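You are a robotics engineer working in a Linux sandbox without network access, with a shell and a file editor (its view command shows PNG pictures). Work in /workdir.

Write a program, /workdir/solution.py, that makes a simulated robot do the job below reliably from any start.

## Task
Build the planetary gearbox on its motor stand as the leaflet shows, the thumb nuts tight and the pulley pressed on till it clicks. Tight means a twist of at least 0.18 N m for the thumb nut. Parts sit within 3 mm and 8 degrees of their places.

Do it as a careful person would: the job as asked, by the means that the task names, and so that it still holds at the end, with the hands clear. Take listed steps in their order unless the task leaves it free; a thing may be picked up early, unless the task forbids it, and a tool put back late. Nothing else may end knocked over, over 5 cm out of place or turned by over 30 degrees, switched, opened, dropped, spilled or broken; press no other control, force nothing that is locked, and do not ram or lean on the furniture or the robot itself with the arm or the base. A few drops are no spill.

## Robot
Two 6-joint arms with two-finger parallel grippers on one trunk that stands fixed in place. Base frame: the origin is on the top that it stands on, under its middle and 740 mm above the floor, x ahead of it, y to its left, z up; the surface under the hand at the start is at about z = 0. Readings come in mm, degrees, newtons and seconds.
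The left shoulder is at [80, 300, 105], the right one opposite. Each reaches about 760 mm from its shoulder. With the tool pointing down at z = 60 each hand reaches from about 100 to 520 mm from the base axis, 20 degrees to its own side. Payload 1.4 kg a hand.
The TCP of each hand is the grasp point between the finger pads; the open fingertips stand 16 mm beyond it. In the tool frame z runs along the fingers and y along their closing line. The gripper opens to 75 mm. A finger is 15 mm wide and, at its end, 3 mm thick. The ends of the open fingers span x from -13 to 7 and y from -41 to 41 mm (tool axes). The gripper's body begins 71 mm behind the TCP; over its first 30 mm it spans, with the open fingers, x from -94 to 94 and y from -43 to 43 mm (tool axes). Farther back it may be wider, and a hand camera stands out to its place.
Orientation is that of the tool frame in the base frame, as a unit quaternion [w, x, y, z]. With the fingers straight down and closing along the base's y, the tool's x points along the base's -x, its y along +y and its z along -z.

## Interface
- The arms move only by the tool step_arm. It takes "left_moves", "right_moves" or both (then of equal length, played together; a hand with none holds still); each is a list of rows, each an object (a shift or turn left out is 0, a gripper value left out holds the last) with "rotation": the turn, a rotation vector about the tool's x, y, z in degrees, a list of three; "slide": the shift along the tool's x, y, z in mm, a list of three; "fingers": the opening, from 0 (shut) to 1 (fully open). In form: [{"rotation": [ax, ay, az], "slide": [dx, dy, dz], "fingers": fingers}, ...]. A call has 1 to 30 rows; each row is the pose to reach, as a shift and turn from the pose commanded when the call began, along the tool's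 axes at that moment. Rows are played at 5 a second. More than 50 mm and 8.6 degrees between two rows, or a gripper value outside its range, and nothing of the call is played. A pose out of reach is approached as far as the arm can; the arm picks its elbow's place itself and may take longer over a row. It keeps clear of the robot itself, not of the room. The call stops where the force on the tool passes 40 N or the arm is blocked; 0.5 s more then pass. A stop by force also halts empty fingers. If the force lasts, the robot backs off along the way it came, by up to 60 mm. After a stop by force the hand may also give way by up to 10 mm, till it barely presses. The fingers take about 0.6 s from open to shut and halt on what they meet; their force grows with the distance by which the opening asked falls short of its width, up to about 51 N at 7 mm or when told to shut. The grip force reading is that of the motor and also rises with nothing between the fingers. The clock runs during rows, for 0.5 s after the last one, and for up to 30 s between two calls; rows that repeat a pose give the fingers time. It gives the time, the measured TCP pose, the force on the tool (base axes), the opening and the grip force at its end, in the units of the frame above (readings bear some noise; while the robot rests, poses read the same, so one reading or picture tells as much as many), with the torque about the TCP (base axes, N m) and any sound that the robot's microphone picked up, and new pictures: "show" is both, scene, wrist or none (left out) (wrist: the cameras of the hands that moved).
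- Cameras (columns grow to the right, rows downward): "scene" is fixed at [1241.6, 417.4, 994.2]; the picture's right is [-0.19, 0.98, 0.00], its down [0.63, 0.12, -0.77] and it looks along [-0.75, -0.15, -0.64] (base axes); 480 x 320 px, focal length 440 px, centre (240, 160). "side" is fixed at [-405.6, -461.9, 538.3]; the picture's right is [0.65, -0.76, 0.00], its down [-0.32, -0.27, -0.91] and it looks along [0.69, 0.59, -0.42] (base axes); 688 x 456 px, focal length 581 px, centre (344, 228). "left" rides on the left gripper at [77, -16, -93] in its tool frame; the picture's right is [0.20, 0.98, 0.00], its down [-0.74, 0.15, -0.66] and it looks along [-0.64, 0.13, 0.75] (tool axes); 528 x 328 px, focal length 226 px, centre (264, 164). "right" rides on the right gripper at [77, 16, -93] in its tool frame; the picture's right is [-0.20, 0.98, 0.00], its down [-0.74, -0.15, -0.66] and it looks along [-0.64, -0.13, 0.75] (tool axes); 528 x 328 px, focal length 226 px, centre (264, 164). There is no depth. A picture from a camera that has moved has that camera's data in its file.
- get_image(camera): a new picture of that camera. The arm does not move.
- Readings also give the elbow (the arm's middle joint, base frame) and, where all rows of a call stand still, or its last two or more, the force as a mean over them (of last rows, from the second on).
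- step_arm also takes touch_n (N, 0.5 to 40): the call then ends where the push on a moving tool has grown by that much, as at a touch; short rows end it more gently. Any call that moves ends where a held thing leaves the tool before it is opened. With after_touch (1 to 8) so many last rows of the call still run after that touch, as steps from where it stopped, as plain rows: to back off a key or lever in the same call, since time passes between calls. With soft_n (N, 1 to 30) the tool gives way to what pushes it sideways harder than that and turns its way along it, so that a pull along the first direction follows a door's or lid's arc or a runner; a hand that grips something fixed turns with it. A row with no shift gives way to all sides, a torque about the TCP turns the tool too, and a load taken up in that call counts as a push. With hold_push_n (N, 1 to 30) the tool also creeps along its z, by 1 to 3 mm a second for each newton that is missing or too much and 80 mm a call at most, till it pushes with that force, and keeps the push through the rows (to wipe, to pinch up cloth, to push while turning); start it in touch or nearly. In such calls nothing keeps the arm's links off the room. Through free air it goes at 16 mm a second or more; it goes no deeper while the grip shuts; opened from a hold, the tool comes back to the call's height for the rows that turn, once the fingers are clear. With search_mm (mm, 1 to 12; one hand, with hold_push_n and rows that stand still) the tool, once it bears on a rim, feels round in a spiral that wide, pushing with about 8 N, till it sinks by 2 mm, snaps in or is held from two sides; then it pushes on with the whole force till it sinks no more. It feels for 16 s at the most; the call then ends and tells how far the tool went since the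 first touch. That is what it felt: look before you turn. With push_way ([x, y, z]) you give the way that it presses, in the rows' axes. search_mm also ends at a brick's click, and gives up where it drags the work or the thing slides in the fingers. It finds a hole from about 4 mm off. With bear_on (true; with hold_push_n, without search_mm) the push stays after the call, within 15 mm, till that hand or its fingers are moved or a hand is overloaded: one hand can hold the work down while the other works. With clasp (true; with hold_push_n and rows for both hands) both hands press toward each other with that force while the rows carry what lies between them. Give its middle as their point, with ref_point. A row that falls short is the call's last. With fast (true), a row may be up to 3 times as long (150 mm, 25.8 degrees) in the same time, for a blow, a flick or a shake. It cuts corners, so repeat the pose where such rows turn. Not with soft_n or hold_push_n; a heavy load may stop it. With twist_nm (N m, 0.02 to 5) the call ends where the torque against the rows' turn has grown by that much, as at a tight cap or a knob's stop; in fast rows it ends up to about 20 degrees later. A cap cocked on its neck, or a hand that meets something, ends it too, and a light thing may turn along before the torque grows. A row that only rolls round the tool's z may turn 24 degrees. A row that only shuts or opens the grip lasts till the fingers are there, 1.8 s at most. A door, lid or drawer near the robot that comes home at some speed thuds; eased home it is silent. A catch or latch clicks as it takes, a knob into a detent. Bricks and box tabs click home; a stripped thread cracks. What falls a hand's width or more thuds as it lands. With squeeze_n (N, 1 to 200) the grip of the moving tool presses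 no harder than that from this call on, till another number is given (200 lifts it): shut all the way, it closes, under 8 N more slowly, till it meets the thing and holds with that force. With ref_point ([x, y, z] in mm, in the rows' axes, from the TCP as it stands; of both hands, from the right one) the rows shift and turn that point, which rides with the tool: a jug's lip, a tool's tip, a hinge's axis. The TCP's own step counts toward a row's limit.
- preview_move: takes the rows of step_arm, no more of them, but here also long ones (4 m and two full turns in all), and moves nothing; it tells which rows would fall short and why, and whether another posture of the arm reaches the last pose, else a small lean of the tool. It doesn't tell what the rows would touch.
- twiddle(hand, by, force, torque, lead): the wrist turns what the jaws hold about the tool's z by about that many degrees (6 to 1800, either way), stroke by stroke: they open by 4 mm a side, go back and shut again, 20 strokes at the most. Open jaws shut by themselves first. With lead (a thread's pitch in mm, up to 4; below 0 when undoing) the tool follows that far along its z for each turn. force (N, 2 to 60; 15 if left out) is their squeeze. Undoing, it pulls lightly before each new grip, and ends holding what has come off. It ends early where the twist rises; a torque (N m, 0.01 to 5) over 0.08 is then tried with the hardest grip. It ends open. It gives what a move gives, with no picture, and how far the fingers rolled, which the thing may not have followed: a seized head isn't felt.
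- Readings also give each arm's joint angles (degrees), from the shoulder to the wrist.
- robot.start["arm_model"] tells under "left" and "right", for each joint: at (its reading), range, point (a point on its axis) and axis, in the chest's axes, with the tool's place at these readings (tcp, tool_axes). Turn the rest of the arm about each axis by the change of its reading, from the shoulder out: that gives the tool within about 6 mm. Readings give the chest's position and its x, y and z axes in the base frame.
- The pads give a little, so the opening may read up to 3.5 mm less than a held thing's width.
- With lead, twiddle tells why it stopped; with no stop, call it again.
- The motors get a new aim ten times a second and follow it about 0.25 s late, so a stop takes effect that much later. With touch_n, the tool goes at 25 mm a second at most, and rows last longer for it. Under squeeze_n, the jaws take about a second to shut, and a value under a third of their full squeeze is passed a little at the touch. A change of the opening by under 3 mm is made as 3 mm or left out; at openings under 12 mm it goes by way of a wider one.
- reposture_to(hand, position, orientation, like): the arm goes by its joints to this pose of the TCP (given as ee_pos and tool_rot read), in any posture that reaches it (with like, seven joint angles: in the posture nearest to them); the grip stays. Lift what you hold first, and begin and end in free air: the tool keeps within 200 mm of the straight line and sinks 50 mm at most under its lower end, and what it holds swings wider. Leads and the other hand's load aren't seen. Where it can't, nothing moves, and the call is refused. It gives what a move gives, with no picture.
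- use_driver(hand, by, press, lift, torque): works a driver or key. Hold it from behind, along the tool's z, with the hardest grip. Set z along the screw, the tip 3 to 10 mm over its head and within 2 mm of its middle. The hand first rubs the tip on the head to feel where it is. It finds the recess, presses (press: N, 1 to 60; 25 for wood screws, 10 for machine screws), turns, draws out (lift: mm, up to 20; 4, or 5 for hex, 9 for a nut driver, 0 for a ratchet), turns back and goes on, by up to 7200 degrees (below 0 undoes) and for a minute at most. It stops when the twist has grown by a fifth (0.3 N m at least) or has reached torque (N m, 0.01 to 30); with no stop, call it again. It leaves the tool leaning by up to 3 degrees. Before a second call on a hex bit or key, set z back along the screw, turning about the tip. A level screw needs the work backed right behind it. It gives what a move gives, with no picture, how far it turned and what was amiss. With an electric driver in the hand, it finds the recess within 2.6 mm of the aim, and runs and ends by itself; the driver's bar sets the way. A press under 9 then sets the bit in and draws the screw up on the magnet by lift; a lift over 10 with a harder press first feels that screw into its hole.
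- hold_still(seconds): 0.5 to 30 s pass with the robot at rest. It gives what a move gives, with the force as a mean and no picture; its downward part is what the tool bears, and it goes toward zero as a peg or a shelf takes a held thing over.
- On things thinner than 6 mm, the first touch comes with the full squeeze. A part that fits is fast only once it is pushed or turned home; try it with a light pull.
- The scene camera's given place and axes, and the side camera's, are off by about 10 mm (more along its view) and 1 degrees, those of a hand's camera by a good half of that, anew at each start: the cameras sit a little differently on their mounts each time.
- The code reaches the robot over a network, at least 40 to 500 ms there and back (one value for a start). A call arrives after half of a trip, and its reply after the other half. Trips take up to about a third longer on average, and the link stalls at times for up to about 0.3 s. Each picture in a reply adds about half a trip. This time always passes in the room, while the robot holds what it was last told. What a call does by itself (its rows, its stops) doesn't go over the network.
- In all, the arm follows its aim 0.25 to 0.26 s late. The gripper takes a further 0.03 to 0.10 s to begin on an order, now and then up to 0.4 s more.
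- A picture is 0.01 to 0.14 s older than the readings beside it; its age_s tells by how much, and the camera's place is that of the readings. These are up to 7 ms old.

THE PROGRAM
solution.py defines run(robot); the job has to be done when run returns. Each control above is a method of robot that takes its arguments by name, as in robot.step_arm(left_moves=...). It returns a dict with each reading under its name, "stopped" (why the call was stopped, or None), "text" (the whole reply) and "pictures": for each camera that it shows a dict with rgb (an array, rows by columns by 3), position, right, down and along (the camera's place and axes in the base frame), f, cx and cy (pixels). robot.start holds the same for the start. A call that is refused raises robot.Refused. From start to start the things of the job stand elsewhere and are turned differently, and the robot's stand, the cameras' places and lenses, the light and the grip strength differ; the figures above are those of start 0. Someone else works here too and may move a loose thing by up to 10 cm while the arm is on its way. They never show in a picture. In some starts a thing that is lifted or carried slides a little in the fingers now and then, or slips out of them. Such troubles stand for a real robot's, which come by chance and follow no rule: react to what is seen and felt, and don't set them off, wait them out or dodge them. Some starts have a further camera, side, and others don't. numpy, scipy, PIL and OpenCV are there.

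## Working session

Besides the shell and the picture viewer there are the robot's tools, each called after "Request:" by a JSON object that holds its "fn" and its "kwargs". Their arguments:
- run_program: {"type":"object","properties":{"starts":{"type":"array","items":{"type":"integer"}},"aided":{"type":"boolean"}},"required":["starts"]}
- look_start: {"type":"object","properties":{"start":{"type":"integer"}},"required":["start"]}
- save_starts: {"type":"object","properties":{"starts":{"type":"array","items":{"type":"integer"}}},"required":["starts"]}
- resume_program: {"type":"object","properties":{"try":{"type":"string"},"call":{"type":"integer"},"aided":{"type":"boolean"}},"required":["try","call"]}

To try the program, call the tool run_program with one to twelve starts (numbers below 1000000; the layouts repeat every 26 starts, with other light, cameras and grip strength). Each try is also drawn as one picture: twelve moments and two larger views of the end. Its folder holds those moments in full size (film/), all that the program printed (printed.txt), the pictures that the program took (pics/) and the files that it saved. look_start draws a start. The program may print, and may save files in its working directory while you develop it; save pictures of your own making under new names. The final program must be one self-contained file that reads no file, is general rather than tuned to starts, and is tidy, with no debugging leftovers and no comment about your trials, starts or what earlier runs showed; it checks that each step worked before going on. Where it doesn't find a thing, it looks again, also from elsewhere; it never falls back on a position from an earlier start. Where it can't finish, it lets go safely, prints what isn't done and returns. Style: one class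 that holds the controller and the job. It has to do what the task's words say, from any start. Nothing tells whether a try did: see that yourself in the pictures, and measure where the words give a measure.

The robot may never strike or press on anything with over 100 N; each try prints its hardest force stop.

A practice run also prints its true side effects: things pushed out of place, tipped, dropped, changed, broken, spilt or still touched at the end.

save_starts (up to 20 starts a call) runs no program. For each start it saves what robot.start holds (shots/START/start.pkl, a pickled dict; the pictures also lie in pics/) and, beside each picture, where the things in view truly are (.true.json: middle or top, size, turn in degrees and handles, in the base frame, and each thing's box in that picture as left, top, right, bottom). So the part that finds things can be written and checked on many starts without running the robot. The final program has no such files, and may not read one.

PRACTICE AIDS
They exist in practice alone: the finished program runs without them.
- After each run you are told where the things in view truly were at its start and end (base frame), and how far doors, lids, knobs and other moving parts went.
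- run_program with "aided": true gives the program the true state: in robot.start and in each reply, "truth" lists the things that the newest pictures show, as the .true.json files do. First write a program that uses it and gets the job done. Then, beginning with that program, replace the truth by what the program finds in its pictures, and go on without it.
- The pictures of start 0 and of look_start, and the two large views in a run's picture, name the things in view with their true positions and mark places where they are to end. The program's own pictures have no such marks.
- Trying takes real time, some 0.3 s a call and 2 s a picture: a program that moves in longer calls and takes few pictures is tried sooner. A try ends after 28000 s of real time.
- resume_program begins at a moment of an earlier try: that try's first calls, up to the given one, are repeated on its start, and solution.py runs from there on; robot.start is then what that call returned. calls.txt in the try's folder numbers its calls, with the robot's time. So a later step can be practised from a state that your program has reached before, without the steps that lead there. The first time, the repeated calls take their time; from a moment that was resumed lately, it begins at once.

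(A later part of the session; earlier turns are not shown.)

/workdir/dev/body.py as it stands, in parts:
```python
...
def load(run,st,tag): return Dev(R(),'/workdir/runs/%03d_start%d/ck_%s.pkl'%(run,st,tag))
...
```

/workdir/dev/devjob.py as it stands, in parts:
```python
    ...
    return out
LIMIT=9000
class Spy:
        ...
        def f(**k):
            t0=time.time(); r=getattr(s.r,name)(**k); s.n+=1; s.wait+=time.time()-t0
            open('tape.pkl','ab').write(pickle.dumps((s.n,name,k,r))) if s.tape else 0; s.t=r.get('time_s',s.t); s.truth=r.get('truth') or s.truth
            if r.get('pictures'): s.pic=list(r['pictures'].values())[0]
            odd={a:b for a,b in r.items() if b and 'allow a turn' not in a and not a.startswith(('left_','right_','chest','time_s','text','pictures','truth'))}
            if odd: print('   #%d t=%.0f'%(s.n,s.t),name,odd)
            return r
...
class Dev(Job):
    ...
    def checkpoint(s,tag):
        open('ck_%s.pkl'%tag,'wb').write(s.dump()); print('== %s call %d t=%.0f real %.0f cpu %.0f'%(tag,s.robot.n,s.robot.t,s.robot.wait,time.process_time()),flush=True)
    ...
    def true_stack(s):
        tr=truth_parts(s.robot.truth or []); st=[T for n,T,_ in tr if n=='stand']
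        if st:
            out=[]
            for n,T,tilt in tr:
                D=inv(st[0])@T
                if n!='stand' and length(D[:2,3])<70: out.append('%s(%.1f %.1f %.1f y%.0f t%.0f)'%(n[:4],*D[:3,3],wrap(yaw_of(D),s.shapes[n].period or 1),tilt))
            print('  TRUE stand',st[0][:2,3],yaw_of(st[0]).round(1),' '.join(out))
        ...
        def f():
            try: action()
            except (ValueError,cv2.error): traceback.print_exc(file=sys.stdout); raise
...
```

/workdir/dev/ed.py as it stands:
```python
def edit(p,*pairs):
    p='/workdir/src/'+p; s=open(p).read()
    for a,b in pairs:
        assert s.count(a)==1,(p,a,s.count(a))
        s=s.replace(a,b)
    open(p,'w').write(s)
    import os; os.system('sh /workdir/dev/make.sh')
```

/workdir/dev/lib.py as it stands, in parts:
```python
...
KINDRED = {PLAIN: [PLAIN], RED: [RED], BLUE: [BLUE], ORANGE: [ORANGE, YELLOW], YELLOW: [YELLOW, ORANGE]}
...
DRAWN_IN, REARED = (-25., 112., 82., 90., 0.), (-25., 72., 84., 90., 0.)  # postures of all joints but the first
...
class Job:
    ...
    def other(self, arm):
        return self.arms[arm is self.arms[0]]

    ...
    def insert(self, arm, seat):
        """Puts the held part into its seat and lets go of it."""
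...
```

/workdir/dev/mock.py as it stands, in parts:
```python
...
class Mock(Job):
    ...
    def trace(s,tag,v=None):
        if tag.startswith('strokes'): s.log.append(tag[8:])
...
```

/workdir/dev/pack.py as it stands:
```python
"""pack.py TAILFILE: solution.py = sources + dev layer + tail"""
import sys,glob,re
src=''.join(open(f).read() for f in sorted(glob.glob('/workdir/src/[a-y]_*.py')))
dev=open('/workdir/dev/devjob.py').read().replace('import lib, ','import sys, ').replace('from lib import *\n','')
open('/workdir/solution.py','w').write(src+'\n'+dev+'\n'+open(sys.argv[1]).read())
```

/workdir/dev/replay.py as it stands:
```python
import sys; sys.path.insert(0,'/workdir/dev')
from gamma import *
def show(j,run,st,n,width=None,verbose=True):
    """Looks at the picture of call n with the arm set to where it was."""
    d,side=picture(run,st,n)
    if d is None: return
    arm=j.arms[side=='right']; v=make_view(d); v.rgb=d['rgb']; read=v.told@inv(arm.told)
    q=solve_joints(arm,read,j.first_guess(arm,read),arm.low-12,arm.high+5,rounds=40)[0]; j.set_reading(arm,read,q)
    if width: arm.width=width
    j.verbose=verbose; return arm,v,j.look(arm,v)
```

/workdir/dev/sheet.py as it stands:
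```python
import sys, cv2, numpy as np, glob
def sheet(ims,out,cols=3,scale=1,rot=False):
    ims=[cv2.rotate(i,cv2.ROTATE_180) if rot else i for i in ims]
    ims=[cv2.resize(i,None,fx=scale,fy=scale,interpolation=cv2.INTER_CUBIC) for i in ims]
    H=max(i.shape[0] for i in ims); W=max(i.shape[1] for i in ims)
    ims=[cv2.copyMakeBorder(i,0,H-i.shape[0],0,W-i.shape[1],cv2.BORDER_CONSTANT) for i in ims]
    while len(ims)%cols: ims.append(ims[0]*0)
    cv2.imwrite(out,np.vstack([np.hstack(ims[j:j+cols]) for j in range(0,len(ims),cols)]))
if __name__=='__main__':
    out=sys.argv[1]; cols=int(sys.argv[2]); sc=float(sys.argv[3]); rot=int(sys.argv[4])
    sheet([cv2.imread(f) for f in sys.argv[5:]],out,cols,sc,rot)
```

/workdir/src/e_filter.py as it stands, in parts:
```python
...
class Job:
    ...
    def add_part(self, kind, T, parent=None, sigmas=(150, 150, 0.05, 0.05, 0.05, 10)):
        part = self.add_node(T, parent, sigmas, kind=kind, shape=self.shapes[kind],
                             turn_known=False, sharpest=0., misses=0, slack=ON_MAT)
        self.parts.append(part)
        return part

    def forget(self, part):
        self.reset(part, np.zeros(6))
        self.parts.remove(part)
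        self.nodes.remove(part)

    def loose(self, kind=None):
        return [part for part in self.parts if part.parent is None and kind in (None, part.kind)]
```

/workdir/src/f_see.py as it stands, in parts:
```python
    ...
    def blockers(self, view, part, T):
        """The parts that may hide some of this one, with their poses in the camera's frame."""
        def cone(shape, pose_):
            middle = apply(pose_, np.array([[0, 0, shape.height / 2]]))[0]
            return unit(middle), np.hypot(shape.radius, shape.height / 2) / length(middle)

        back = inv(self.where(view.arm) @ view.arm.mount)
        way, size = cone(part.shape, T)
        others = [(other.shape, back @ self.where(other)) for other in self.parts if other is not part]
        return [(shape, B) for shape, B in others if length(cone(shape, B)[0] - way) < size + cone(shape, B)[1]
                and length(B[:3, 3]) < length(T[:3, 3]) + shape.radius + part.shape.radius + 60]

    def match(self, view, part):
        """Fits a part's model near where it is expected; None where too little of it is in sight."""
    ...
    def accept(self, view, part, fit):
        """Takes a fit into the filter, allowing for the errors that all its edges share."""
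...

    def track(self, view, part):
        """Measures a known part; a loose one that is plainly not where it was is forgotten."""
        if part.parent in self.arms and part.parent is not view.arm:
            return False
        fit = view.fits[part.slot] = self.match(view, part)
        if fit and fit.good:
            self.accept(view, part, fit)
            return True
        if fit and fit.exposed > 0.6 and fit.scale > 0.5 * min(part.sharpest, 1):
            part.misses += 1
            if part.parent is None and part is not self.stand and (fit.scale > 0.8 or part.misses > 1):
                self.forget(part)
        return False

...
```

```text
truly, at the end (base frame, mm): gearbox motor stand middle [431.0, 133.0, 61.0], turned 160.0 degrees; planet carrier middle [454.0, 421.0, 12.0], turned 120.0 degrees; sun gear middle [324.0, -253.0, 7.0], turned 168.0 degrees; planet gear middle [347.0, -130.0, 7.0], turned -102.0 degrees; planet gear middle [516.0, -277.0, 7.0], turned 42.0 degrees; planet gear middle [123.0, -203.0, 7.0], turned -24.0 degrees; ring gear middle [431.0, 291.0, 12.0], turned -90.0 degrees; geared carrier plate middle [239.0, 422.0, 12.0], turned -60.0 degrees; planet carrier middle [354.0, 493.0, 12.0], turned -86.0 degrees; planet gear middle [505.0, -37.0, 7.0], turned 7.0 degrees; planet gear middle [250.0, -101.0, 7.0], turned 90.0 degrees; planet gear middle [261.0, 6.0, 7.0], turned 103.0 degrees; ring gear middle [206.0, 221.0, 12.0], turned 173.0 degrees; output plate middle [124.0, 410.0, 18.0], turned -82.0 degrees; gearbox cover middle [554.0, -154.0, 7.0], turned -178.0 degrees; ball bearing middle [348.0, 0.0, 5.0], turned 132.0 degrees
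dict__.items() if k not in('robot','shapes','holds','troubles')},'calls':s.robot.n})
                ~~~~~~~~~~~~^^^^^^^^^^^^^^^^^^^^^^^^^^^^^^^^^^^^^^^^^^^^^^^^^^^^^^^^^^^^^^^^^^^^^^^^^^^^^^^^^^^^^^^^^^^^^^^^^^^^^^^^^^^^
AttributeError: Can't get local object 'run.<locals>.<lambda>'
Traceback (most recent call last):
  File "solution.py", line 2136, in run
    j.wake(); j.survey(); print('spent',len(j.spent),'missing',{k:s.count-len(j.loose(k)) for k,s in j.shapes.items() if s.count!=len(j.loose(k))})
              ~~~~~~~~^^
  File "solution.py", line 2087, in survey
    Job.survey(s); s.report(); s.checkpoint('survey')
                               ~~~~~~~~~~~~^^^^^^^^^^
  File "solution.py", line 2039, in checkpoint
    open('ck_%s.pkl'%tag,'wb').write(s.dump()); print('== %s call %d t=%.0f real %.0f cpu %.0f'%(tag,s.robot.n,s.robot.t,s.robot.wait,time.process_time()),flush=True)
                                     ~~~~~~^^
  File "solution.py", line 2035, in dump
    try: return pickle.dumps({**{k:v for k,v in s.__dict__.items() if k not in('robot','shapes','holds','troubles')},'calls':s.robot.n})
                ~~~~~~~~~~~~^^^^^^^^^^^^^^^^^^^^^^^^^^^^^^^^^^^^^^^^^^^^^^^^^^^^^^^^^^^^^^^^^^^^^^^^^^^^^^^^^^^^^^^^^^^^^^^^^^^^^^^^^^^^
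AttributeError: Can't get local object 'run.<locals>.<lambda>'

During handling of the above exception, another exception occurred:

Traceback (most recent call last):
  File "solution.py", line 2146, in run
    except Exception: traceback.print_exc(file=sys.stdout,limit=-1); j.checkpoint('end')
                                                                     ~~~~~~~~~~~~^^^^^^^
  File "solution.py", line 2039, in checkpoint
    open('ck_%s.pkl'%tag,'wb').write(s.dump()); print('== %s call %d t=%.0f real %.0f cpu %.0f'%(tag,s.robot.n,s.robot.t,s.robot.wait,time.process_time()),flush=True)
                                     ~~~~~~^^
  File "solution.py", line 2035, in dump
    try: return pickle.dumps({**{k:v for k,v in s.__dict__.items() if k not in('robot','shapes','holds','troubles')},'calls':s.robot.n})
                ~~~~~~~~~~~~^^^^^^^^^^^^^^^^^^^^^^^^^^^^^^^^^^^^^^^^^^^^^^^^^^^^^^^^^^^^^^^^^^^^^^^^^^^^^^^^^^^^^^^^^^^^^^^^^^^^^^^^^^^^
AttributeError: Can't get local object 'run.<locals>.<lambda>'

start 9: the program crashed; ended at 63 s after 24 calls; force stops 0; side effects: none; picture: runs/038_start9/film.png
truly, at the start (base frame, mm): gearbox motor stand middle [352.0, 188.0, 61.0], turned 178.0 degrees; planet carrier middle [481.0, 539.0, 12.0], turned 85.0 degrees; sun gear middle [332.0, -333.0, 7.0], turned -11.0 degrees; planet gear middle [202.0, 241.0, 7.0], turned 33.0 degrees; planet gear middle [478.0, -170.0, 7.0], turned 73.0 degrees; planet gear middle [175.0, -108.0, 7.0], turned -62.0 degrees; ring gear middle [425.0, 380.0, 12.0], turned -79.0 degrees; geared carrier plate middle [292.0, 670.0, 12.0], turned 94.0 degrees; planet carrier middle [372.0, 538.0, 12.0], turned 88.0 degrees; planet gear middle [482.0, 183.0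, 7.0], turned 173.0 degrees; planet gear middle [137.0, 97.0, 7.0], turned 2.0 degrees; planet gear middle [362.0, -193.0, 7.0], turned -171.0 degrees; ring gear middle [273.0, 354.0, 12.0], turned 170.0 degrees; output plate middle [145.0, 520.0, 18.0], turned -157.0 degrees; gearbox cover middle [355.0, -44.0, 7.0], turned 166.0 degrees; ball bearing middle [482.0, -107.0, 5.0], turned -164.0 degrees
truly, at the end (base frame, mm): gearbox motor stand middle [352.0, 188.0, 61.0], turned 178.0 degrees; planet carrier middle [481.0, 539.0, 12.0], turned 85.0 degrees; sun gear middle [332.0, -333.0, 7.0], turned -11.0 degrees; planet gear middle [202.0, 241.0, 7.0], turned 33.0 degrees; planet gear middle [478.0, -170.0, 7.0], turned 73.0 degrees; planet gear middle [175.0, -108.0, 7.0], turned -62.0 degrees; ring gear middle [425.0, 380.0, 12.0], turned -79.0 degrees; geared carrier plate middle [292.0, 670.0, 12.0], turned 94.0 degrees; planet carrier middle [372.0, 538.0, 12.0], turned 88.0 degrees; planet gear middle [482.0, 183.0, 7.0], turned 173.0 degrees; planet gear middle [137.0, 97.0, 7.0], turned 2.0 degrees; planet gear middle [362.0, -193.0, 7.0], turned -171.0 degrees; ring gear middle [273.0, 354.0, 12.0], turned 170.0 degrees; output plate middle [145.0, 520.0, 18.0], turned -157.0 degrees; gearbox cover middle [355.0, -44.0, 7.0], turned 166.0 degrees; ball bearing middle [482.0, -107.0, 5.0], turned -164.0 degrees
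dict__.items() if k not in('robot','shapes','holds','troubles')},'calls':s.robot.n})
                ~~~~~~~~~~~~^^^^^^^^^^^^^^^^^^^^^^^^^^^^^^^^^^^^^^^^^^^^^^^^^^^^^^^^^^^^^^^^^^^^^^^^^^^^^^^^^^^^^^^^^^^^^^^^^^^^^^^^^^^^
AttributeError: Can't get local object 'run.<locals>.<lambda>'
Traceback (most recent call last):
  File "solution.py", line 2136, in run
    j.wake(); j.survey(); print('spent',len(j.spent),'missing',{k:s.count-len(j.loose(k)) for k,s in j.shapes.items() if s.count!=len(j.loose(k))})
              ~~~~~~~~^^
  File "solution.py", line 2087, in survey
    Job.survey(s); s.report(); s.checkpoint('survey')
                               ~~~~~~~~~~~~^^^^^^^^^^
  File "solution.py", line 2039, in checkpoint
    open('ck_%s.pkl'%tag,'wb').write(s.dump()); print('== %s call %d t=%.0f real %.0f cpu %.0f'%(tag,s.robot.n,s.robot.t,s.robot.wait,time.process_time()),flush=True)
                                     ~~~~~~^^
  File "solution.py", line 2035, in dump
    try: return pickle.dumps({**{k:v for k,v in s.__dict__.items() if k not in('robot','shapes','holds','troubles')},'calls':s.robot.n})
                ~~~~~~~~~~~~^^^^^^^^^^^^^^^^^^^^^^^^^^^^^^^^^^^^^^^^^^^^^^^^^^^^^^^^^^^^^^^^^^^^^^^^^^^^^^^^^^^^^^^^^^^^^^^^^^^^^^^^^^^^
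AttributeError: Can't get local object 'run.<locals>.<lambda>'

During handling of the above exception, another exception occurred:

Traceback (most recent call last):
  File "solution.py", line 2146, in run
    except Exception: traceback.print_exc(file=sys.stdout,limit=-1); j.checkpoint('end')
                                                                     ~~~~~~~~~~~~^^^^^^^
  File "solution.py", line 2039, in checkpoint
    open('ck_%s.pkl'%tag,'wb').write(s.dump()); print('== %s call %d t=%.0f real %.0f cpu %.0f'%(tag,s.robot.n,s.robot.t,s.robot.wait,time.process_time()),flush=True)
                                     ~~~~~~^^
  File "solution.py", line 2035, in dump
    try: return pickle.dumps({**{k:v for k,v in s.__dict__.items() if k not in('robot','shapes','holds','troubles')},'calls':s.robot.n})
                ~~~~~~~~~~~~^^^^^^^^^^^^^^^^^^^^^^^^^^^^^^^^^^^^^^^^^^^^^^^^^^^^^^^^^^^^^^^^^^^^^^^^^^^^^^^^^^^^^^^^^^^^^^^^^^^^^^^^^^^^
AttributeError: Can't get local object 'run.<locals>.<lambda>'

start 10: the program crashed; ended at 58 s after 23 calls; force stops 0; side effects: none; picture: runs/038_start10/film.png
truly, at the start (base frame, mm): gearbox motor stand middle [374.0, 117.0, 61.0], turned -85.0 degrees; planet carrier middle [378.0, 426.0, 12.0], turned -95.0 degrees; sun gear middle [413.0, -256.0, 7.0], turned 69.0 degrees; planet gear middle [256.0, 123.0, 7.0], turned 1.0 degrees; planet gear middle [266.0, -132.0, 7.0], turned -1.0 degrees; planet gear middle [348.0, -279.0, 7.0], turned 63.0 degrees; ring gear middle [397.0, 289.0, 12.0], turned -111.0 degrees; geared carrier plate middle [270.0, 625.0, 12.0], turned 90.0 degrees; planet carrier middle [428.0, 541.0, 12.0], turned -58.0 degrees; planet gear middle [173.0, -10.0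, 7.0], turned 95.0 degrees; planet gear middle [122.0, 140.0, 7.0], turned -161.0 degrees; planet gear middle [266.0, 25.0, 7.0], turned -160.0 degrees; ring gear middle [205.0, 351.0, 12.0], turned 120.0 degrees; output plate middle [268.0, 489.0, 18.0], turned 87.0 degrees; gearbox cover middle [480.0, -93.0, 7.0], turned 87.0 degrees; ball bearing middle [349.0, -144.0, 5.0], turned 156.0 degrees
truly, at the end (base frame, mm): gearbox motor stand middle [374.0, 117.0, 61.0], turned -85.0 degrees; planet carrier middle [378.0, 426.0, 12.0], turned -95.0 degrees; sun gear middle [413.0, -256.0, 7.0], turned 69.0 degrees; planet gear middle [256.0, 123.0, 7.0], turned 1.0 degrees; planet gear middle [266.0, -132.0, 7.0], turned -1.0 degrees; planet gear middle [348.0, -279.0, 7.0], turned 63.0 degrees; ring gear middle [397.0, 289.0, 12.0], turned -111.0 degrees; geared carrier plate middle [270.0, 625.0, 12.0], turned 90.0 degrees; planet carrier middle [428.0, 541.0, 12.0], turned -58.0 degrees; planet gear middle [173.0, -10.0, 7.0], turned 95.0 degrees; planet gear middle [122.0, 140.0, 7.0], turned -161.0 degrees; planet gear middle [266.0, 25.0, 7.0], turned -160.0 degrees; ring gear middle [205.0, 351.0, 12.0], turned 120.0 degrees; output plate middle [268.0, 489.0, 18.0], turned 87.0 degrees; gearbox cover middle [480.0, -93.0, 7.0], turned 87.0 degrees; ball bearing middle [349.0, -144.0, 5.0], turned 156.0 degrees
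dict__.items() if k not in('robot','shapes','holds','troubles')},'calls':s.robot.n})
                ~~~~~~~~~~~~^^^^^^^^^^^^^^^^^^^^^^^^^^^^^^^^^^^^^^^^^^^^^^^^^^^^^^^^^^^^^^^^^^^^^^^^^^^^^^^^^^^^^^^^^^^^^^^^^^^^^^^^^^^^
AttributeError: Can't get local object 'run.<locals>.<lambda>'
Traceback (most recent call last):
  File "solution.py", line 2136, in run
    j.wake(); j.survey(); print('spent',len(j.spent),'missing',{k:s.count-len(j.loose(k)) for k,s in j.shapes.items() if s.count!=len(j.loose(k))})
              ~~~~~~~~^^
  File "solution.py", line 2087, in survey
    Job.survey(s); s.report(); s.checkpoint('survey')
                               ~~~~~~~~~~~~^^^^^^^^^^
  File "solution.py", line 2039, in checkpoint
    open('ck_%s.pkl'%tag,'wb').write(s.dump()); print('== %s call %d t=%.0f real %.0f cpu %.0f'%(tag,s.robot.n,s.robot.t,s.robot.wait,time.process_time()),flush=True)
                                     ~~~~~~^^
  File "solution.py", line 2035, in dump
    try: return pickle.dumps({**{k:v for k,v in s.__dict__.items() if k not in('robot','shapes','holds','troubles')},'calls':s.robot.n})
                ~~~~~~~~~~~~^^^^^^^^^^^^^^^^^^^^^^^^^^^^^^^^^^^^^^^^^^^^^^^^^^^^^^^^^^^^^^^^^^^^^^^^^^^^^^^^^^^^^^^^^^^^^^^^^^^^^^^^^^^^
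AttributeError: Can't get local object 'run.<locals>.<lambda>'

During handling of the above exception, another exception occurred:

Traceback (most recent call last):
  File "solution.py", line 2146, in run
    except Exception: traceback.print_exc(file=sys.stdout,limit=-1); j.checkpoint('end')
                                                                     ~~~~~~~~~~~~^^^^^^^
  File "solution.py", line 2039, in checkpoint
    open('ck_%s.pkl'%tag,'wb').write(s.dump()); print('== %s call %d t=%.0f real %.0f cpu %.0f'%(tag,s.robot.n,s.robot.t,s.robot.wait,time.process_time()),flush=True)
                                     ~~~~~~^^
  File "solution.py", line 2035, in dump
    try: return pickle.dumps({**{k:v for k,v in s.__dict__.items() if k not in('robot','shapes','holds','troubles')},'calls':s.robot.n})
                ~~~~~~~~~~~~^^^^^^^^^^^^^^^^^^^^^^^^^^^^^^^^^^^^^^^^^^^^^^^^^^^^^^^^^^^^^^^^^^^^^^^^^^^^^^^^^^^^^^^^^^^^^^^^^^^^^^^^^^^^
AttributeError: Can't get local object 'run.<locals>.<lambda>'

start 15: the program crashed; ended at 75 s after 28 calls; force stops 0; side effects: none; picture: runs/038_start15/film.png
truly, at the start (base frame, mm): gearbox motor stand middle [356.0, 224.0, 61.0], turned -76.0 degrees; planet carrier middle [288.0, 541.0, 12.0], turned -74.0 degrees; sun gear middle [407.0, -189.0, 7.0], turned -77.0 degrees; planet gear middle [214.0, 321.0, 7.0], turned 12.0 degrees; planet gear middle [324.0, 10.0, 7.0], turned -46.0 degrees; planet gear middle [88.0, -58.0, 7.0], turned -36.0 degrees; ring gear middle [449.0, 385.0, 12.0], turned -90.0 degrees; geared carrier plate middle [223.0, 177.0, 12.0], turned 174.0 degrees; planet carrier middle [384.0, 680.0, 12.0], turned -152.0 degrees; planet gear middle [251.0,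 -239.0, 7.0], turned -81.0 degrees; planet gear middle [491.0, 233.0, 7.0], turned -78.0 degrees; planet gear middle [322.0, -239.0, 7.0], turned -123.0 degrees; ring gear middle [109.0, 507.0, 12.0], turned 111.0 degrees; output plate middle [494.0, 577.0, 18.0], turned 82.0 degrees; gearbox cover middle [480.0, 18.0, 7.0], turned -155.0 degrees; ball bearing middle [54.0, 77.0, 5.0], turned 32.0 degrees
truly, at the end (base frame, mm): gearbox motor stand middle [356.0, 224.0, 61.0], turned -76.0 degrees; planet carrier middle [288.0, 541.0, 12.0], turned -74.0 degrees; sun gear middle [407.0, -189.0, 7.0], turned -77.0 degrees; planet gear middle [214.0, 321.0, 7.0], turned 12.0 degrees; planet gear middle [324.0, 10.0, 7.0], turned -46.0 degrees; planet gear middle [88.0, -58.0, 7.0], turned -36.0 degrees; ring gear middle [449.0, 385.0, 12.0], turned -90.0 degrees; geared carrier plate middle [223.0, 177.0, 12.0], turned 174.0 degrees; planet carrier middle [384.0, 680.0, 12.0], turned -152.0 degrees; planet gear middle [251.0, -239.0, 7.0], turned -81.0 degrees; planet gear middle [491.0, 233.0, 7.0], turned -78.0 degrees; planet gear middle [322.0, -239.0, 7.0], turned -123.0 degrees; ring gear middle [109.0, 507.0, 12.0], turned 111.0 degrees; output plate middle [494.0, 577.0, 18.0], turned 82.0 degrees; gearbox cover middle [480.0, 18.0, 7.0], turned -155.0 degrees; ball bearing middle [54.0, 77.0, 5.0], turned 32.0 degrees
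dict__.items() if k not in('robot','shapes','holds','troubles')},'calls':s.robot.n})
                ~~~~~~~~~~~~^^^^^^^^^^^^^^^^^^^^^^^^^^^^^^^^^^^^^^^^^^^^^^^^^^^^^^^^^^^^^^^^^^^^^^^^^^^^^^^^^^^^^^^^^^^^^^^^^^^^^^^^^^^^
AttributeError: Can't get local object 'run.<locals>.<lambda>'
Traceback (most recent call last):
  File "solution.py", line 2136, in run
    j.wake(); j.survey(); print('spent',len(j.spent),'missing',{k:s.count-len(j.loose(k)) for k,s in j.shapes.items() if s.count!=len(j.loose(k))})
              ~~~~~~~~^^
  File "solution.py", line 2087, in survey
    Job.survey(s); s.report(); s.checkpoint('survey')
                               ~~~~~~~~~~~~^^^^^^^^^^
  File "solution.py", line 2039, in checkpoint
    open('ck_%s.pkl'%tag,'wb').write(s.dump()); print('== %s call %d t=%.0f real %.0f cpu %.0f'%(tag,s.robot.n,s.robot.t,s.robot.wait,time.process_time()),flush=True)
                                     ~~~~~~^^
  File "solution.py", line 2035, in dump
    try: return pickle.dumps({**{k:v for k,v in s.__dict__.items() if k not in('robot','shapes','holds','troubles')},'calls':s.robot.n})
                ~~~~~~~~~~~~^^^^^^^^^^^^^^^^^^^^^^^^^^^^^^^^^^^^^^^^^^^^^^^^^^^^^^^^^^^^^^^^^^^^^^^^^^^^^^^^^^^^^^^^^^^^^^^^^^^^^^^^^^^^
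AttributeError: Can't get local object 'run.<locals>.<lambda>'

During handling of the above exception, another exception occurred:

Traceback (most recent call last):
  File "solution.py", line 2146, in run
    except Exception: traceback.print_exc(file=sys.stdout,limit=-1); j.checkpoint('end')
                                                                     ~~~~~~~~~~~~^^^^^^^
  File "solution.py", line 2039, in checkpoint
    open('ck_%s.pkl'%tag,'wb').write(s.dump()); print('== %s call %d t=%.0f real %.0f cpu %.0f'%(tag,s.robot.n,s.robot.t,s.robot.wait,time.process_time()),flush=True)
                                     ~~~~~~^^
  File "solution.py", line 2035, in dump
    try: return pickle.dumps({**{k:v for k,v in s.__dict__.items() if k not in('robot','shapes','holds','troubles')},'calls':s.robot.n})
                ~~~~~~~~~~~~^^^^^^^^^^^^^^^^^^^^^^^^^^^^^^^^^^^^^^^^^^^^^^^^^^^^^^^^^^^^^^^^^^^^^^^^^^^^^^^^^^^^^^^^^^^^^^^^^^^^^^^^^^^^
AttributeError: Can't get local object 'run.<locals>.<lambda>'

start 17: the program crashed; ended at 52 s after 24 calls; force stops 0; side effects: none; picture: runs/038_start17/film.png
truly, at the start (base frame, mm): gearbox motor stand middle [217.0, 284.0, 61.0], turned -1.0 degrees; planet carrier middle [207.0, 690.0, 12.0], turned -112.0 degrees; sun gear middle [189.0, 10.0, 7.0], turned -168.0 degrees; planet gear middle [86.0, -18.0, 7.0], turned -36.0 degrees; planet gear middle [270.0, 49.0, 7.0], turned -38.0 degrees; planet gear middle [149.0, -224.0, 7.0], turned 20.0 degrees; ring gear middle [416.0, 438.0, 12.0], turned 173.0 degrees; geared carrier plate middle [71.0, 573.0, 12.0], turned 76.0 degrees; planet carrier middle [330.0, 604.0, 12.0], turned 124.0 degrees; planet gear middle [346.0, 223.0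, 7.0], turned -19.0 degrees; planet gear middle [218.0, 174.0, 7.0], turned 24.0 degrees; planet gear middle [156.0, 76.0, 7.0], turned 98.0 degrees; ring gear middle [209.0, 446.0, 12.0], turned -115.0 degrees; output plate middle [102.0, 708.0, 18.0], turned -147.0 degrees; gearbox cover middle [405.0, 68.0, 7.0], turned -87.0 degrees; ball bearing middle [466.0, 223.0, 5.0], turned 79.0 degrees
truly, at the end (base frame, mm): gearbox motor stand middle [217.0, 284.0, 61.0], turned -1.0 degrees; planet carrier middle [207.0, 690.0, 12.0], turned -112.0 degrees; sun gear middle [189.0, 10.0, 7.0], turned -168.0 degrees; planet gear middle [86.0, -18.0, 7.0], turned -36.0 degrees; planet gear middle [270.0, 49.0, 7.0], turned -38.0 degrees; planet gear middle [149.0, -224.0, 7.0], turned 20.0 degrees; ring gear middle [416.0, 438.0, 12.0], turned 173.0 degrees; geared carrier plate middle [71.0, 573.0, 12.0], turned 76.0 degrees; planet carrier middle [330.0, 604.0, 12.0], turned 124.0 degrees; planet gear middle [346.0, 223.0, 7.0], turned -19.0 degrees; planet gear middle [218.0, 174.0, 7.0], turned 24.0 degrees; planet gear middle [156.0, 76.0, 7.0], turned 98.0 degrees; ring gear middle [209.0, 446.0, 12.0], turned -115.0 degrees; output plate middle [102.0, 708.0, 18.0], turned -147.0 degrees; gearbox cover middle [405.0, 68.0, 7.0], turned -87.0 degrees; ball bearing middle [466.0, 223.0, 5.0], turned 79.0 degrees
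dict__.items() if k not in('robot','shapes','holds','troubles')},'calls':s.robot.n})
                ~~~~~~~~~~~~^^^^^^^^^^^^^^^^^^^^^^^^^^^^^^^^^^^^^^^^^^^^^^^^^^^^^^^^^^^^^^^^^^^^^^^^^^^^^^^^^^^^^^^^^^^^^^^^^^^^^^^^^^^^
AttributeError: Can't get local object 'run.<locals>.<lambda>'
Traceback (most recent call last):
  File "solution.py", line 2136, in run
    j.wake(); j.survey(); print('spent',len(j.spent),'missing',{k:s.count-len(j.loose(k)) for k,s in j.shapes.items() if s.count!=len(j.loose(k))})
              ~~~~~~~~^^
  File "solution.py", line 2087, in survey
    Job.survey(s); s.report(); s.checkpoint('survey')
                               ~~~~~~~~~~~~^^^^^^^^^^
  File "solution.py", line 2039, in checkpoint
    open('ck_%s.pkl'%tag,'wb').write(s.dump()); print('== %s call %d t=%.0f real %.0f cpu %.0f'%(tag,s.robot.n,s.robot.t,s.robot.wait,time.process_time()),flush=True)
                                     ~~~~~~^^
  File "solution.py", line 2035, in dump
    try: return pickle.dumps({**{k:v for k,v in s.__dict__.items() if k not in('robot','shapes','holds','troubles')},'calls':s.robot.n})
                ~~~~~~~~~~~~^^^^^^^^^^^^^^^^^^^^^^^^^^^^^^^^^^^^^^^^^^^^^^^^^^^^^^^^^^^^^^^^^^^^^^^^^^^^^^^^^^^^^^^^^^^^^^^^^^^^^^^^^^^^
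AttributeError: Can't get local object 'run.<locals>.<lambda>'

During handling of the above exception, another exception occurred:

Traceback (most recent call last):
  File "solution.py", line 2146, in run
    except Exception: traceback.print_exc(file=sys.stdout,limit=-1); j.checkpoint('end')
                                                                     ~~~~~~~~~~~~^^^^^^^
  File "solution.py", line 2039, in checkpoint
    open('ck_%s.pkl'%tag,'wb').write(s.dump()); print('== %s call %d t=%.0f real %.0f cpu %.0f'%(tag,s.robot.n,s.robot.t,s.robot.wait,time.process_time()),flush=True)
                                     ~~~~~~^^
  File "solution.py", line 2035, in dump
    try: return pickle.dumps({**{k:v for k,v in s.__dict__.items() if k not in('robot','shapes','holds','troubles')},'calls':s.robot.n})
                ~~~~~~~~~~~~^^^^^^^^^^^^^^^^^^^^^^^^^^^^^^^^^^^^^^^^^^^^^^^^^^^^^^^^^^^^^^^^^^^^^^^^^^^^^^^^^^^^^^^^^^^^^^^^^^^^^^^^^^^^
AttributeError: Can't get local object 'run.<locals>.<lambda>'

start 20: the program crashed; ended at 85 s after 33 calls; force stops 0; side effects: none; picture: runs/038_start20/film.png
truly, at the start (base frame, mm): gearbox motor stand middle [350.0, 116.0, 61.0], turned -69.0 degrees; planet carrier middle [325.0, 581.0, 12.0], turned 44.0 degrees; sun gear middle [406.0, -220.0, 7.0], turned -22.0 degrees; planet gear middle [230.0, 71.0, 7.0], turned 88.0 degrees; planet gear middle [298.0, -278.0, 7.0], turned 5.0 degrees; planet gear middle [259.0, -120.0, 7.0], turned 77.0 degrees; ring gear middle [455.0, 360.0, 12.0], turned -11.0 degrees; geared carrier plate middle [300.0, 440.0, 12.0], turned -101.0 degrees; planet carrier middle [454.0, 506.0, 12.0], turned -27.0 degrees; planet gear middle [191.0, -58.0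, 7.0], turned 72.0 degrees; planet gear middle [168.0, 88.0, 7.0], turned -35.0 degrees; planet gear middle [458.0, -296.0, 7.0], turned 84.0 degrees; ring gear middle [280.0, 286.0, 12.0], turned -94.0 degrees; output plate middle [132.0, 491.0, 18.0], turned -52.0 degrees; gearbox cover middle [527.0, -82.0, 7.0], turned 113.0 degrees; ball bearing middle [155.0, 12.0, 5.0], turned 94.0 degrees
truly, at the end (base frame, mm): gearbox motor stand middle [350.0, 116.0, 61.0], turned -69.0 degrees; planet carrier middle [325.0, 581.0, 12.0], turned 44.0 degrees; sun gear middle [406.0, -220.0, 7.0], turned -22.0 degrees; planet gear middle [230.0, 71.0, 7.0], turned 88.0 degrees; planet gear middle [298.0, -278.0, 7.0], turned 5.0 degrees; planet gear middle [259.0, -120.0, 7.0], turned 77.0 degrees; ring gear middle [455.0, 360.0, 12.0], turned -11.0 degrees; geared carrier plate middle [300.0, 440.0, 12.0], turned -101.0 degrees; planet carrier middle [454.0, 506.0, 12.0], turned -27.0 degrees; planet gear middle [191.0, -58.0, 7.0], turned 72.0 degrees; planet gear middle [168.0, 88.0, 7.0], turned -35.0 degrees; planet gear middle [458.0, -296.0, 7.0], turned 84.0 degrees; ring gear middle [280.0, 286.0, 12.0], turned -94.0 degrees; output plate middle [132.0, 491.0, 18.0], turned -52.0 degrees; gearbox cover middle [527.0, -82.0, 7.0], turned 113.0 degrees; ball bearing middle [155.0, 12.0, 5.0], turned 94.0 degrees
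dict__.items() if k not in('robot','shapes','holds','troubles')},'calls':s.robot.n})
                ~~~~~~~~~~~~^^^^^^^^^^^^^^^^^^^^^^^^^^^^^^^^^^^^^^^^^^^^^^^^^^^^^^^^^^^^^^^^^^^^^^^^^^^^^^^^^^^^^^^^^^^^^^^^^^^^^^^^^^^^
AttributeError: Can't get local object 'run.<locals>.<lambda>'
Traceback (most recent call last):
  File "solution.py", line 2136, in run
    j.wake(); j.survey(); print('spent',len(j.spent),'missing',{k:s.count-len(j.loose(k)) for k,s in j.shapes.items() if s.count!=len(j.loose(k))})
              ~~~~~~~~^^
  File "solution.py", line 2087, in survey
    Job.survey(s); s.report(); s.checkpoint('survey')
                               ~~~~~~~~~~~~^^^^^^^^^^
  File "solution.py", line 2039, in checkpoint
    open('ck_%s.pkl'%tag,'wb').write(s.dump()); print('== %s call %d t=%.0f real %.0f cpu %.0f'%(tag,s.robot.n,s.robot.t,s.robot.wait,time.process_time()),flush=True)
                                     ~~~~~~^^
  File "solution.py", line 2035, in dump
    try: return pickle.dumps({**{k:v for k,v in s.__dict__.items() if k not in('robot','shapes','holds','troubles')},'calls':s.robot.n})
                ~~~~~~~~~~~~^^^^^^^^^^^^^^^^^^^^^^^^^^^^^^^^^^^^^^^^^^^^^^^^^^^^^^^^^^^^^^^^^^^^^^^^^^^^^^^^^^^^^^^^^^^^^^^^^^^^^^^^^^^^
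AttributeError: Can't get local object 'run.<locals>.<lambda>'

During handling of the above exception, another exception occurred:

Traceback (most recent call last):
  File "solution.py", line 2146, in run
    except Exception: traceback.print_exc(file=sys.stdout,limit=-1); j.checkpoint('end')
                                                                     ~~~~~~~~~~~~^^^^^^^
  File "solution.py", line 2039, in checkpoint
    open('ck_%s.pkl'%tag,'wb').write(s.dump()); print('== %s call %d t=%.0f real %.0f cpu %.0f'%(tag,s.robot.n,s.robot.t,s.robot.wait,time.process_time()),flush=True)
                                     ~~~~~~^^
  File "solution.py", line 2035, in dump
    try: return pickle.dumps({**{k:v for k,v in s.__dict__.items() if k not in('robot','shapes','holds','troubles')},'calls':s.robot.n})
                ~~~~~~~~~~~~^^^^^^^^^^^^^^^^^^^^^^^^^^^^^^^^^^^^^^^^^^^^^^^^^^^^^^^^^^^^^^^^^^^^^^^^^^^^^^^^^^^^^^^^^^^^^^^^^^^^^^^^^^^^
AttributeError: Can't get local object 'run.<locals>.<lambda>'

start 25: the program crashed; ended at 55 s after 23 calls; force stops 0; side effects: none; picture: runs/038_start25/film.png
truly, at the start (base frame, mm): gearbox motor stand middle [354.0, 77.0, 61.0], turned -89.0 degrees; planet carrier middle [216.0, 373.0, 12.0], turned -28.0 degrees; sun gear middle [249.0, -29.0, 7.0], turned -115.0 degrees; planet gear middle [463.0, 121.0, 7.0], turned -139.0 degrees; planet gear middle [146.0, -185.0, 7.0], turned -49.0 degrees; planet gear middle [204.0, 58.0, 7.0], turned 140.0 degrees; ring gear middle [440.0, 251.0, 12.0], turned -58.0 degrees; geared carrier plate middle [177.0, 575.0, 12.0], turned 175.0 degrees; planet carrier middle [496.0, 455.0, 12.0], turned 162.0 degrees; planet gear middle [296.0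, -286.0, 7.0], turned -72.0 degrees; planet gear middle [382.0, -240.0, 7.0], turned -3.0 degrees; planet gear middle [512.0, -277.0, 7.0], turned -165.0 degrees; ring gear middle [203.0, 237.0, 12.0], turned -107.0 degrees; output plate middle [344.0, 430.0, 18.0], turned 22.0 degrees; gearbox cover middle [536.0, -7.0, 7.0], turned 1.0 degrees; ball bearing middle [343.0, -71.0, 5.0], turned 49.0 degrees
truly, at the end (base frame, mm): gearbox motor stand middle [354.0, 77.0, 61.0], turned -89.0 degrees; planet carrier middle [216.0, 373.0, 12.0], turned -28.0 degrees; sun gear middle [249.0, -29.0, 7.0], turned -115.0 degrees; planet gear middle [463.0, 121.0, 7.0], turned -139.0 degrees; planet gear middle [146.0, -185.0, 7.0], turned -49.0 degrees; planet gear middle [204.0, 58.0, 7.0], turned 140.0 degrees; ring gear middle [440.0, 251.0, 12.0], turned -58.0 degrees; geared carrier plate middle [177.0, 575.0, 12.0], turned 175.0 degrees; planet carrier middle [496.0, 455.0, 12.0], turned 162.0 degrees; planet gear middle [296.0, -286.0, 7.0], turned -72.0 degrees; planet gear middle [382.0, -240.0, 7.0], turned -3.0 degrees; planet gear middle [512.0, -277.0, 7.0], turned -165.0 degrees; ring gear middle [203.0, 237.0, 12.0], turned -107.0 degrees; output plate middle [344.0, 430.0, 18.0], turned 22.0 degrees; gearbox cover middle [536.0, -7.0, 7.0], turned 1.0 degrees; ball bearing middle [343.0, -71.0, 5.0], turned 49.0 degrees
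dict__.items() if k not in('robot','shapes','holds','troubles')},'calls':s.robot.n})
                ~~~~~~~~~~~~^^^^^^^^^^^^^^^^^^^^^^^^^^^^^^^^^^^^^^^^^^^^^^^^^^^^^^^^^^^^^^^^^^^^^^^^^^^^^^^^^^^^^^^^^^^^^^^^^^^^^^^^^^^^
AttributeError: Can't get local object 'run.<locals>.<lambda>'
Traceback (most recent call last):
  File "solution.py", line 2136, in run
    j.wake(); j.survey(); print('spent',len(j.spent),'missing',{k:s.count-len(j.loose(k)) for k,s in j.shapes.items() if s.count!=len(j.loose(k))})
              ~~~~~~~~^^
  File "solution.py", line 2087, in survey
    Job.survey(s); s.report(); s.checkpoint('survey')
                               ~~~~~~~~~~~~^^^^^^^^^^
  File "solution.py", line 2039, in checkpoint
    open('ck_%s.pkl'%tag,'wb').write(s.dump()); print('== %s call %d t=%.0f real %.0f cpu %.0f'%(tag,s.robot.n,s.robot.t,s.robot.wait,time.process_time()),flush=True)
                                     ~~~~~~^^
  File "solution.py", line 2035, in dump
    try: return pickle.dumps({**{k:v for k,v in s.__dict__.items() if k not in('robot','shapes','holds','troubles')},'calls':s.robot.n})
                ~~~~~~~~~~~~^^^^^^^^^^^^^^^^^^^^^^^^^^^^^^^^^^^^^^^^^^^^^^^^^^^^^^^^^^^^^^^^^^^^^^^^^^^^^^^^^^^^^^^^^^^^^^^^^^^^^^^^^^^^
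AttributeError: Can't get local object 'run.<locals>.<lambda>'

During handling of the above exception, another exception occurred:

Traceback (most recent call last):
  File "solution.py", line 2146, in run
    except Exception: traceback.print_exc(file=sys.stdout,limit=-1); j.checkpoint('end')
                                                                     ~~~~~~~~~~~~^^^^^^^
  File "solution.py", line 2039, in checkpoint
    open('ck_%s.pkl'%tag,'wb').write(s.dump()); print('== %s call %d t=%.0f real %.0f cpu %.0f'%(tag,s.robot.n,s.robot.t,s.robot.wait,time.process_time()),flush=True)
                                     ~~~~~~^^
  File "solution.py", line 2035, in dump
    try: return pickle.dumps({**{k:v for k,v in s.__dict__.items() if k not in('robot','shapes','holds','troubles')},'calls':s.robot.n})
                ~~~~~~~~~~~~^^^^^^^^^^^^^^^^^^^^^^^^^^^^^^^^^^^^^^^^^^^^^^^^^^^^^^^^^^^^^^^^^^^^^^^^^^^^^^^^^^^^^^^^^^^^^^^^^^^^^^^^^^^^
AttributeError: Can't get local object 'run.<locals>.<lambda>'
```

```bash
cd /workdir; python3 - <<'E'
import sys; sys.path.insert(0,'/workdir/dev')
import cv2,glob
from sheet import sheet
ims=[cv2.imread(f) for f in sorted(glob.glob('/workdir/runs/038_start16/look/*.jpg'))]
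sheet(ims[3:28],'/tmp/s.png',5,0.37)
E
grep BAD runs/038_start16/printed.txt | cut -c1-200 | head
```

```text
(no output)
```

View /tmp/s.png

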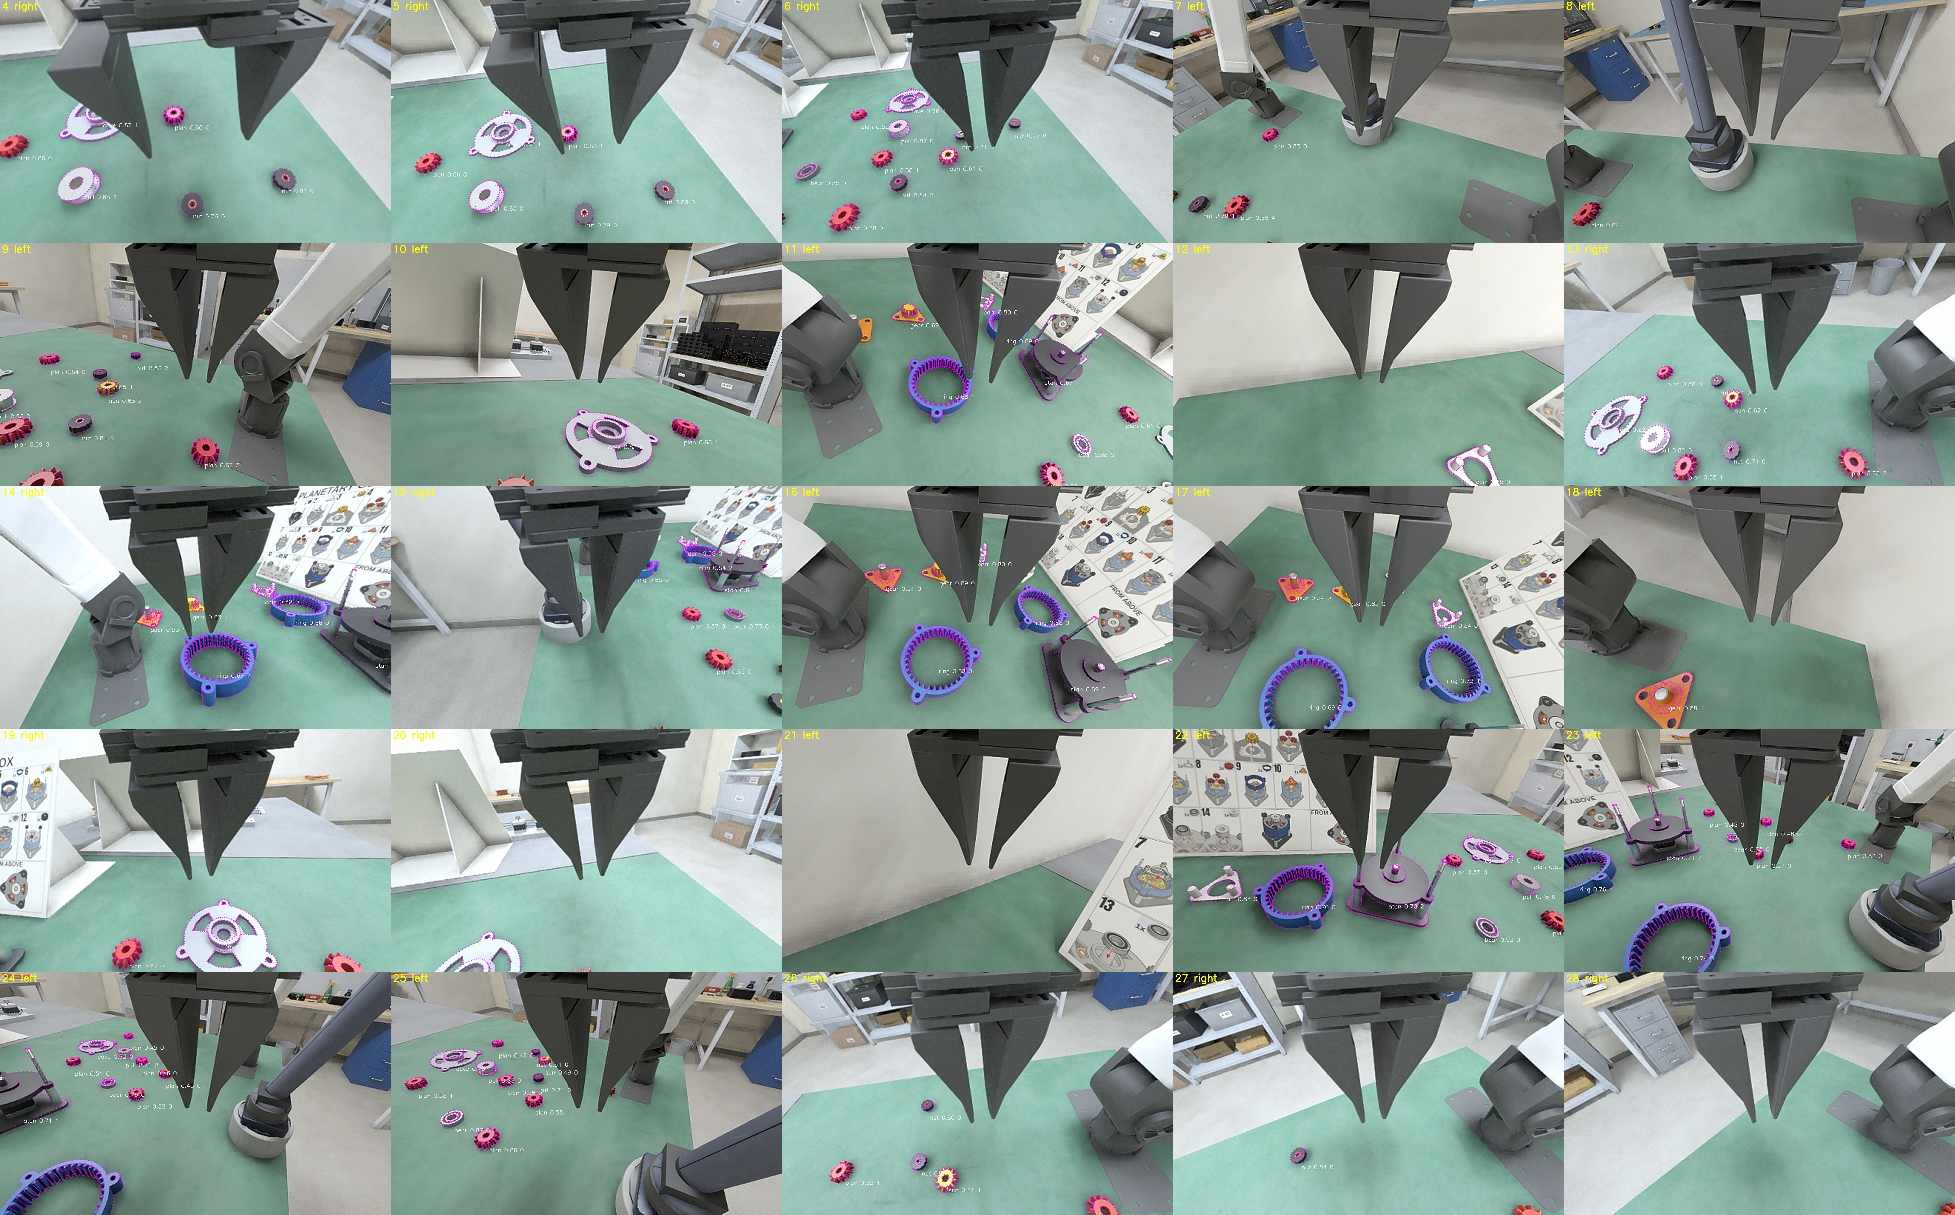

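```bash
cd /workdir; cat > /tmp/e.py <<'E'
import sys; sys.path.insert(0,'/workdir/dev')
from ed import edit
edit('f_see.py',("for other in self.parts if other is not part]\n        return [(shape, B)","for other in self.parts if other.slot != part.slot]\n        return [(shape, B)"),
("""    def track(self, view, part):
""","""    def mistaken(self, view, part, fit):
        \"\"\"Whether a like kind fits a loose part better, once it shows more sharply than when it was last told apart.\"\"\"
        if part.parent or part is self.stand or fit.scale * fit.exposed < 1.2 * part.told_apart:
            return False
        part.told_apart = fit.scale * fit.exposed
        rivals = [self.match(view, Record(**dict(vars(part), shape=shape, turn_known=False)))
                  for shape in self.shapes.values() if shape is not part.shape
                  and shape.colour in KINDRED[part.shape.colour] and 0.75 < shape.radius / part.shape.radius < 1.33]
        return any(f and f.good and f.merit + 0.2 * f.pure > fit.merit + 0.2 * fit.pure + 0.05 for f in rivals)

    def track(self, view, part):
"""),
("""        if fit and fit.good:
            self.accept(view, part, fit)
            return True
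        if fit and fit.exposed""","""        if fit and fit.good and self.mistaken(view, part, fit):
            self.trace('MISTAKEN ' + part.kind)
            self.forget(part)
        elif fit and fit.good:
            self.accept(view, part, fit)
            return True
        elif fit and fit.exposed"""))
edit('e_filter.py',("turn_known=False, sharpest=0., misses=0,","turn_known=False, sharpest=0., told_apart=0., misses=0,"))
E
python3 /tmp/e.py
cat > /tmp/r.py <<'E'
import sys; sys.path.insert(0,'/workdir/dev')
from replay import *
from body import load
import os,re; os.chdir('/tmp')
for st,swap in (16,{'output plate':'geared plate'}),(16,{'nut':'bearing','pulley':'bearing','geared plate':'output plate'}),(16,{'bearing':'nut'}),(7,{}),(22,{}),(8,{}),(3,{}):
    j=load(37,st,'survey'); j.trace=lambda t,v=None:print('   ',n,t); t0=time.time()
    for p in j.parts:
        p.told_apart=0
        if p.kind in swap: p.kind=swap[p.kind]; p.shape=j.shapes[p.kind]; p.sharpest=0.5
    calls=[int(l.split()[0]) for l in open('/workdir/runs/038_start%d/calls.txt'%st) if 'get_image' in l][4:]
    for n in calls:
        for a in j.arms: a.q=np.r_[-30,REARED]
        show(j,38,st,n,14,False)
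    print(st,swap,{k:len(j.loose(k)) for k,s in j.shapes.items() if s.count!=len(j.loose(k))},'%.1f s/look'%((time.time()-t0)/len(calls)))
E
OMP_NUM_THREADS=1 python3 /tmp/r.py 2>&1 | grep -v BAD | tail -40
```

```text
    19 MISTAKEN geared plate
16 {'output plate': 'geared plate'} {} 0.3 s/look
    15 MISTAKEN bearing
    19 MISTAKEN output plate
16 {'nut': 'bearing', 'pulley': 'bearing', 'geared plate': 'output plate'} {} 0.3 s/look
    19 MISTAKEN nut
16 {'bearing': 'nut'} {} 0.3 s/look
7 {} {} 0.4 s/look
22 {} {} 0.5 s/look
8 {} {} 0.4 s/look
3 {} {} 0.5 s/look
```

```bash
cd /workdir; sed -i 's/^LIMIT=9000/LIMIT=13000/' dev/devjob.py; cat > dev/tail_plain.py <<'E'
def run(robot):
    j=Dev(robot); j.t0=time.time()
    try: j.run()
    except Exception: traceback.print_exc(file=sys.stdout,limit=-3); j.checkpoint('end')
    j.true_stack(); print('END built',len(j.built)-1,'real %.0f'%(time.time()-j.t0))
E
python3 dev/pack.py dev/tail_plain.py; python3 -m py_compile solution.py; cp -r src src_039; OMP_NUM_THREADS=1 python3 dev/mock.py 23 | cut -c1-300
```

```text
Step 8 (carrier): the carrier was out of reach.
Traceback (most recent call last):
  File "/workdir/dev/lib.py", line 1605, in fetch
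    self.look_for(seat.kind, lambda: len(self.loose(seat.kind)) > seat.spares, seat.near)
    ~~~~~~~~~~~~~^^^^^^^^^^^^^^^^^^^^^^^^^^^^^^^^^^^^^^^^^^^^^^^^^^^^^^^^^^^^^^^^^^^^^^^^
  File "/workdir/dev/lib.py", line 1400, in look_for
    raise LookupError('no %s was found' % name)
LookupError: no carrier was found
== layout 23 built 7 sim 433 calls 149 cpu 35 carr:l38*(17) carr:l0 sun:l0 plan:l10 plan:l0 plan:l0 ring:r20 gear:l30
```

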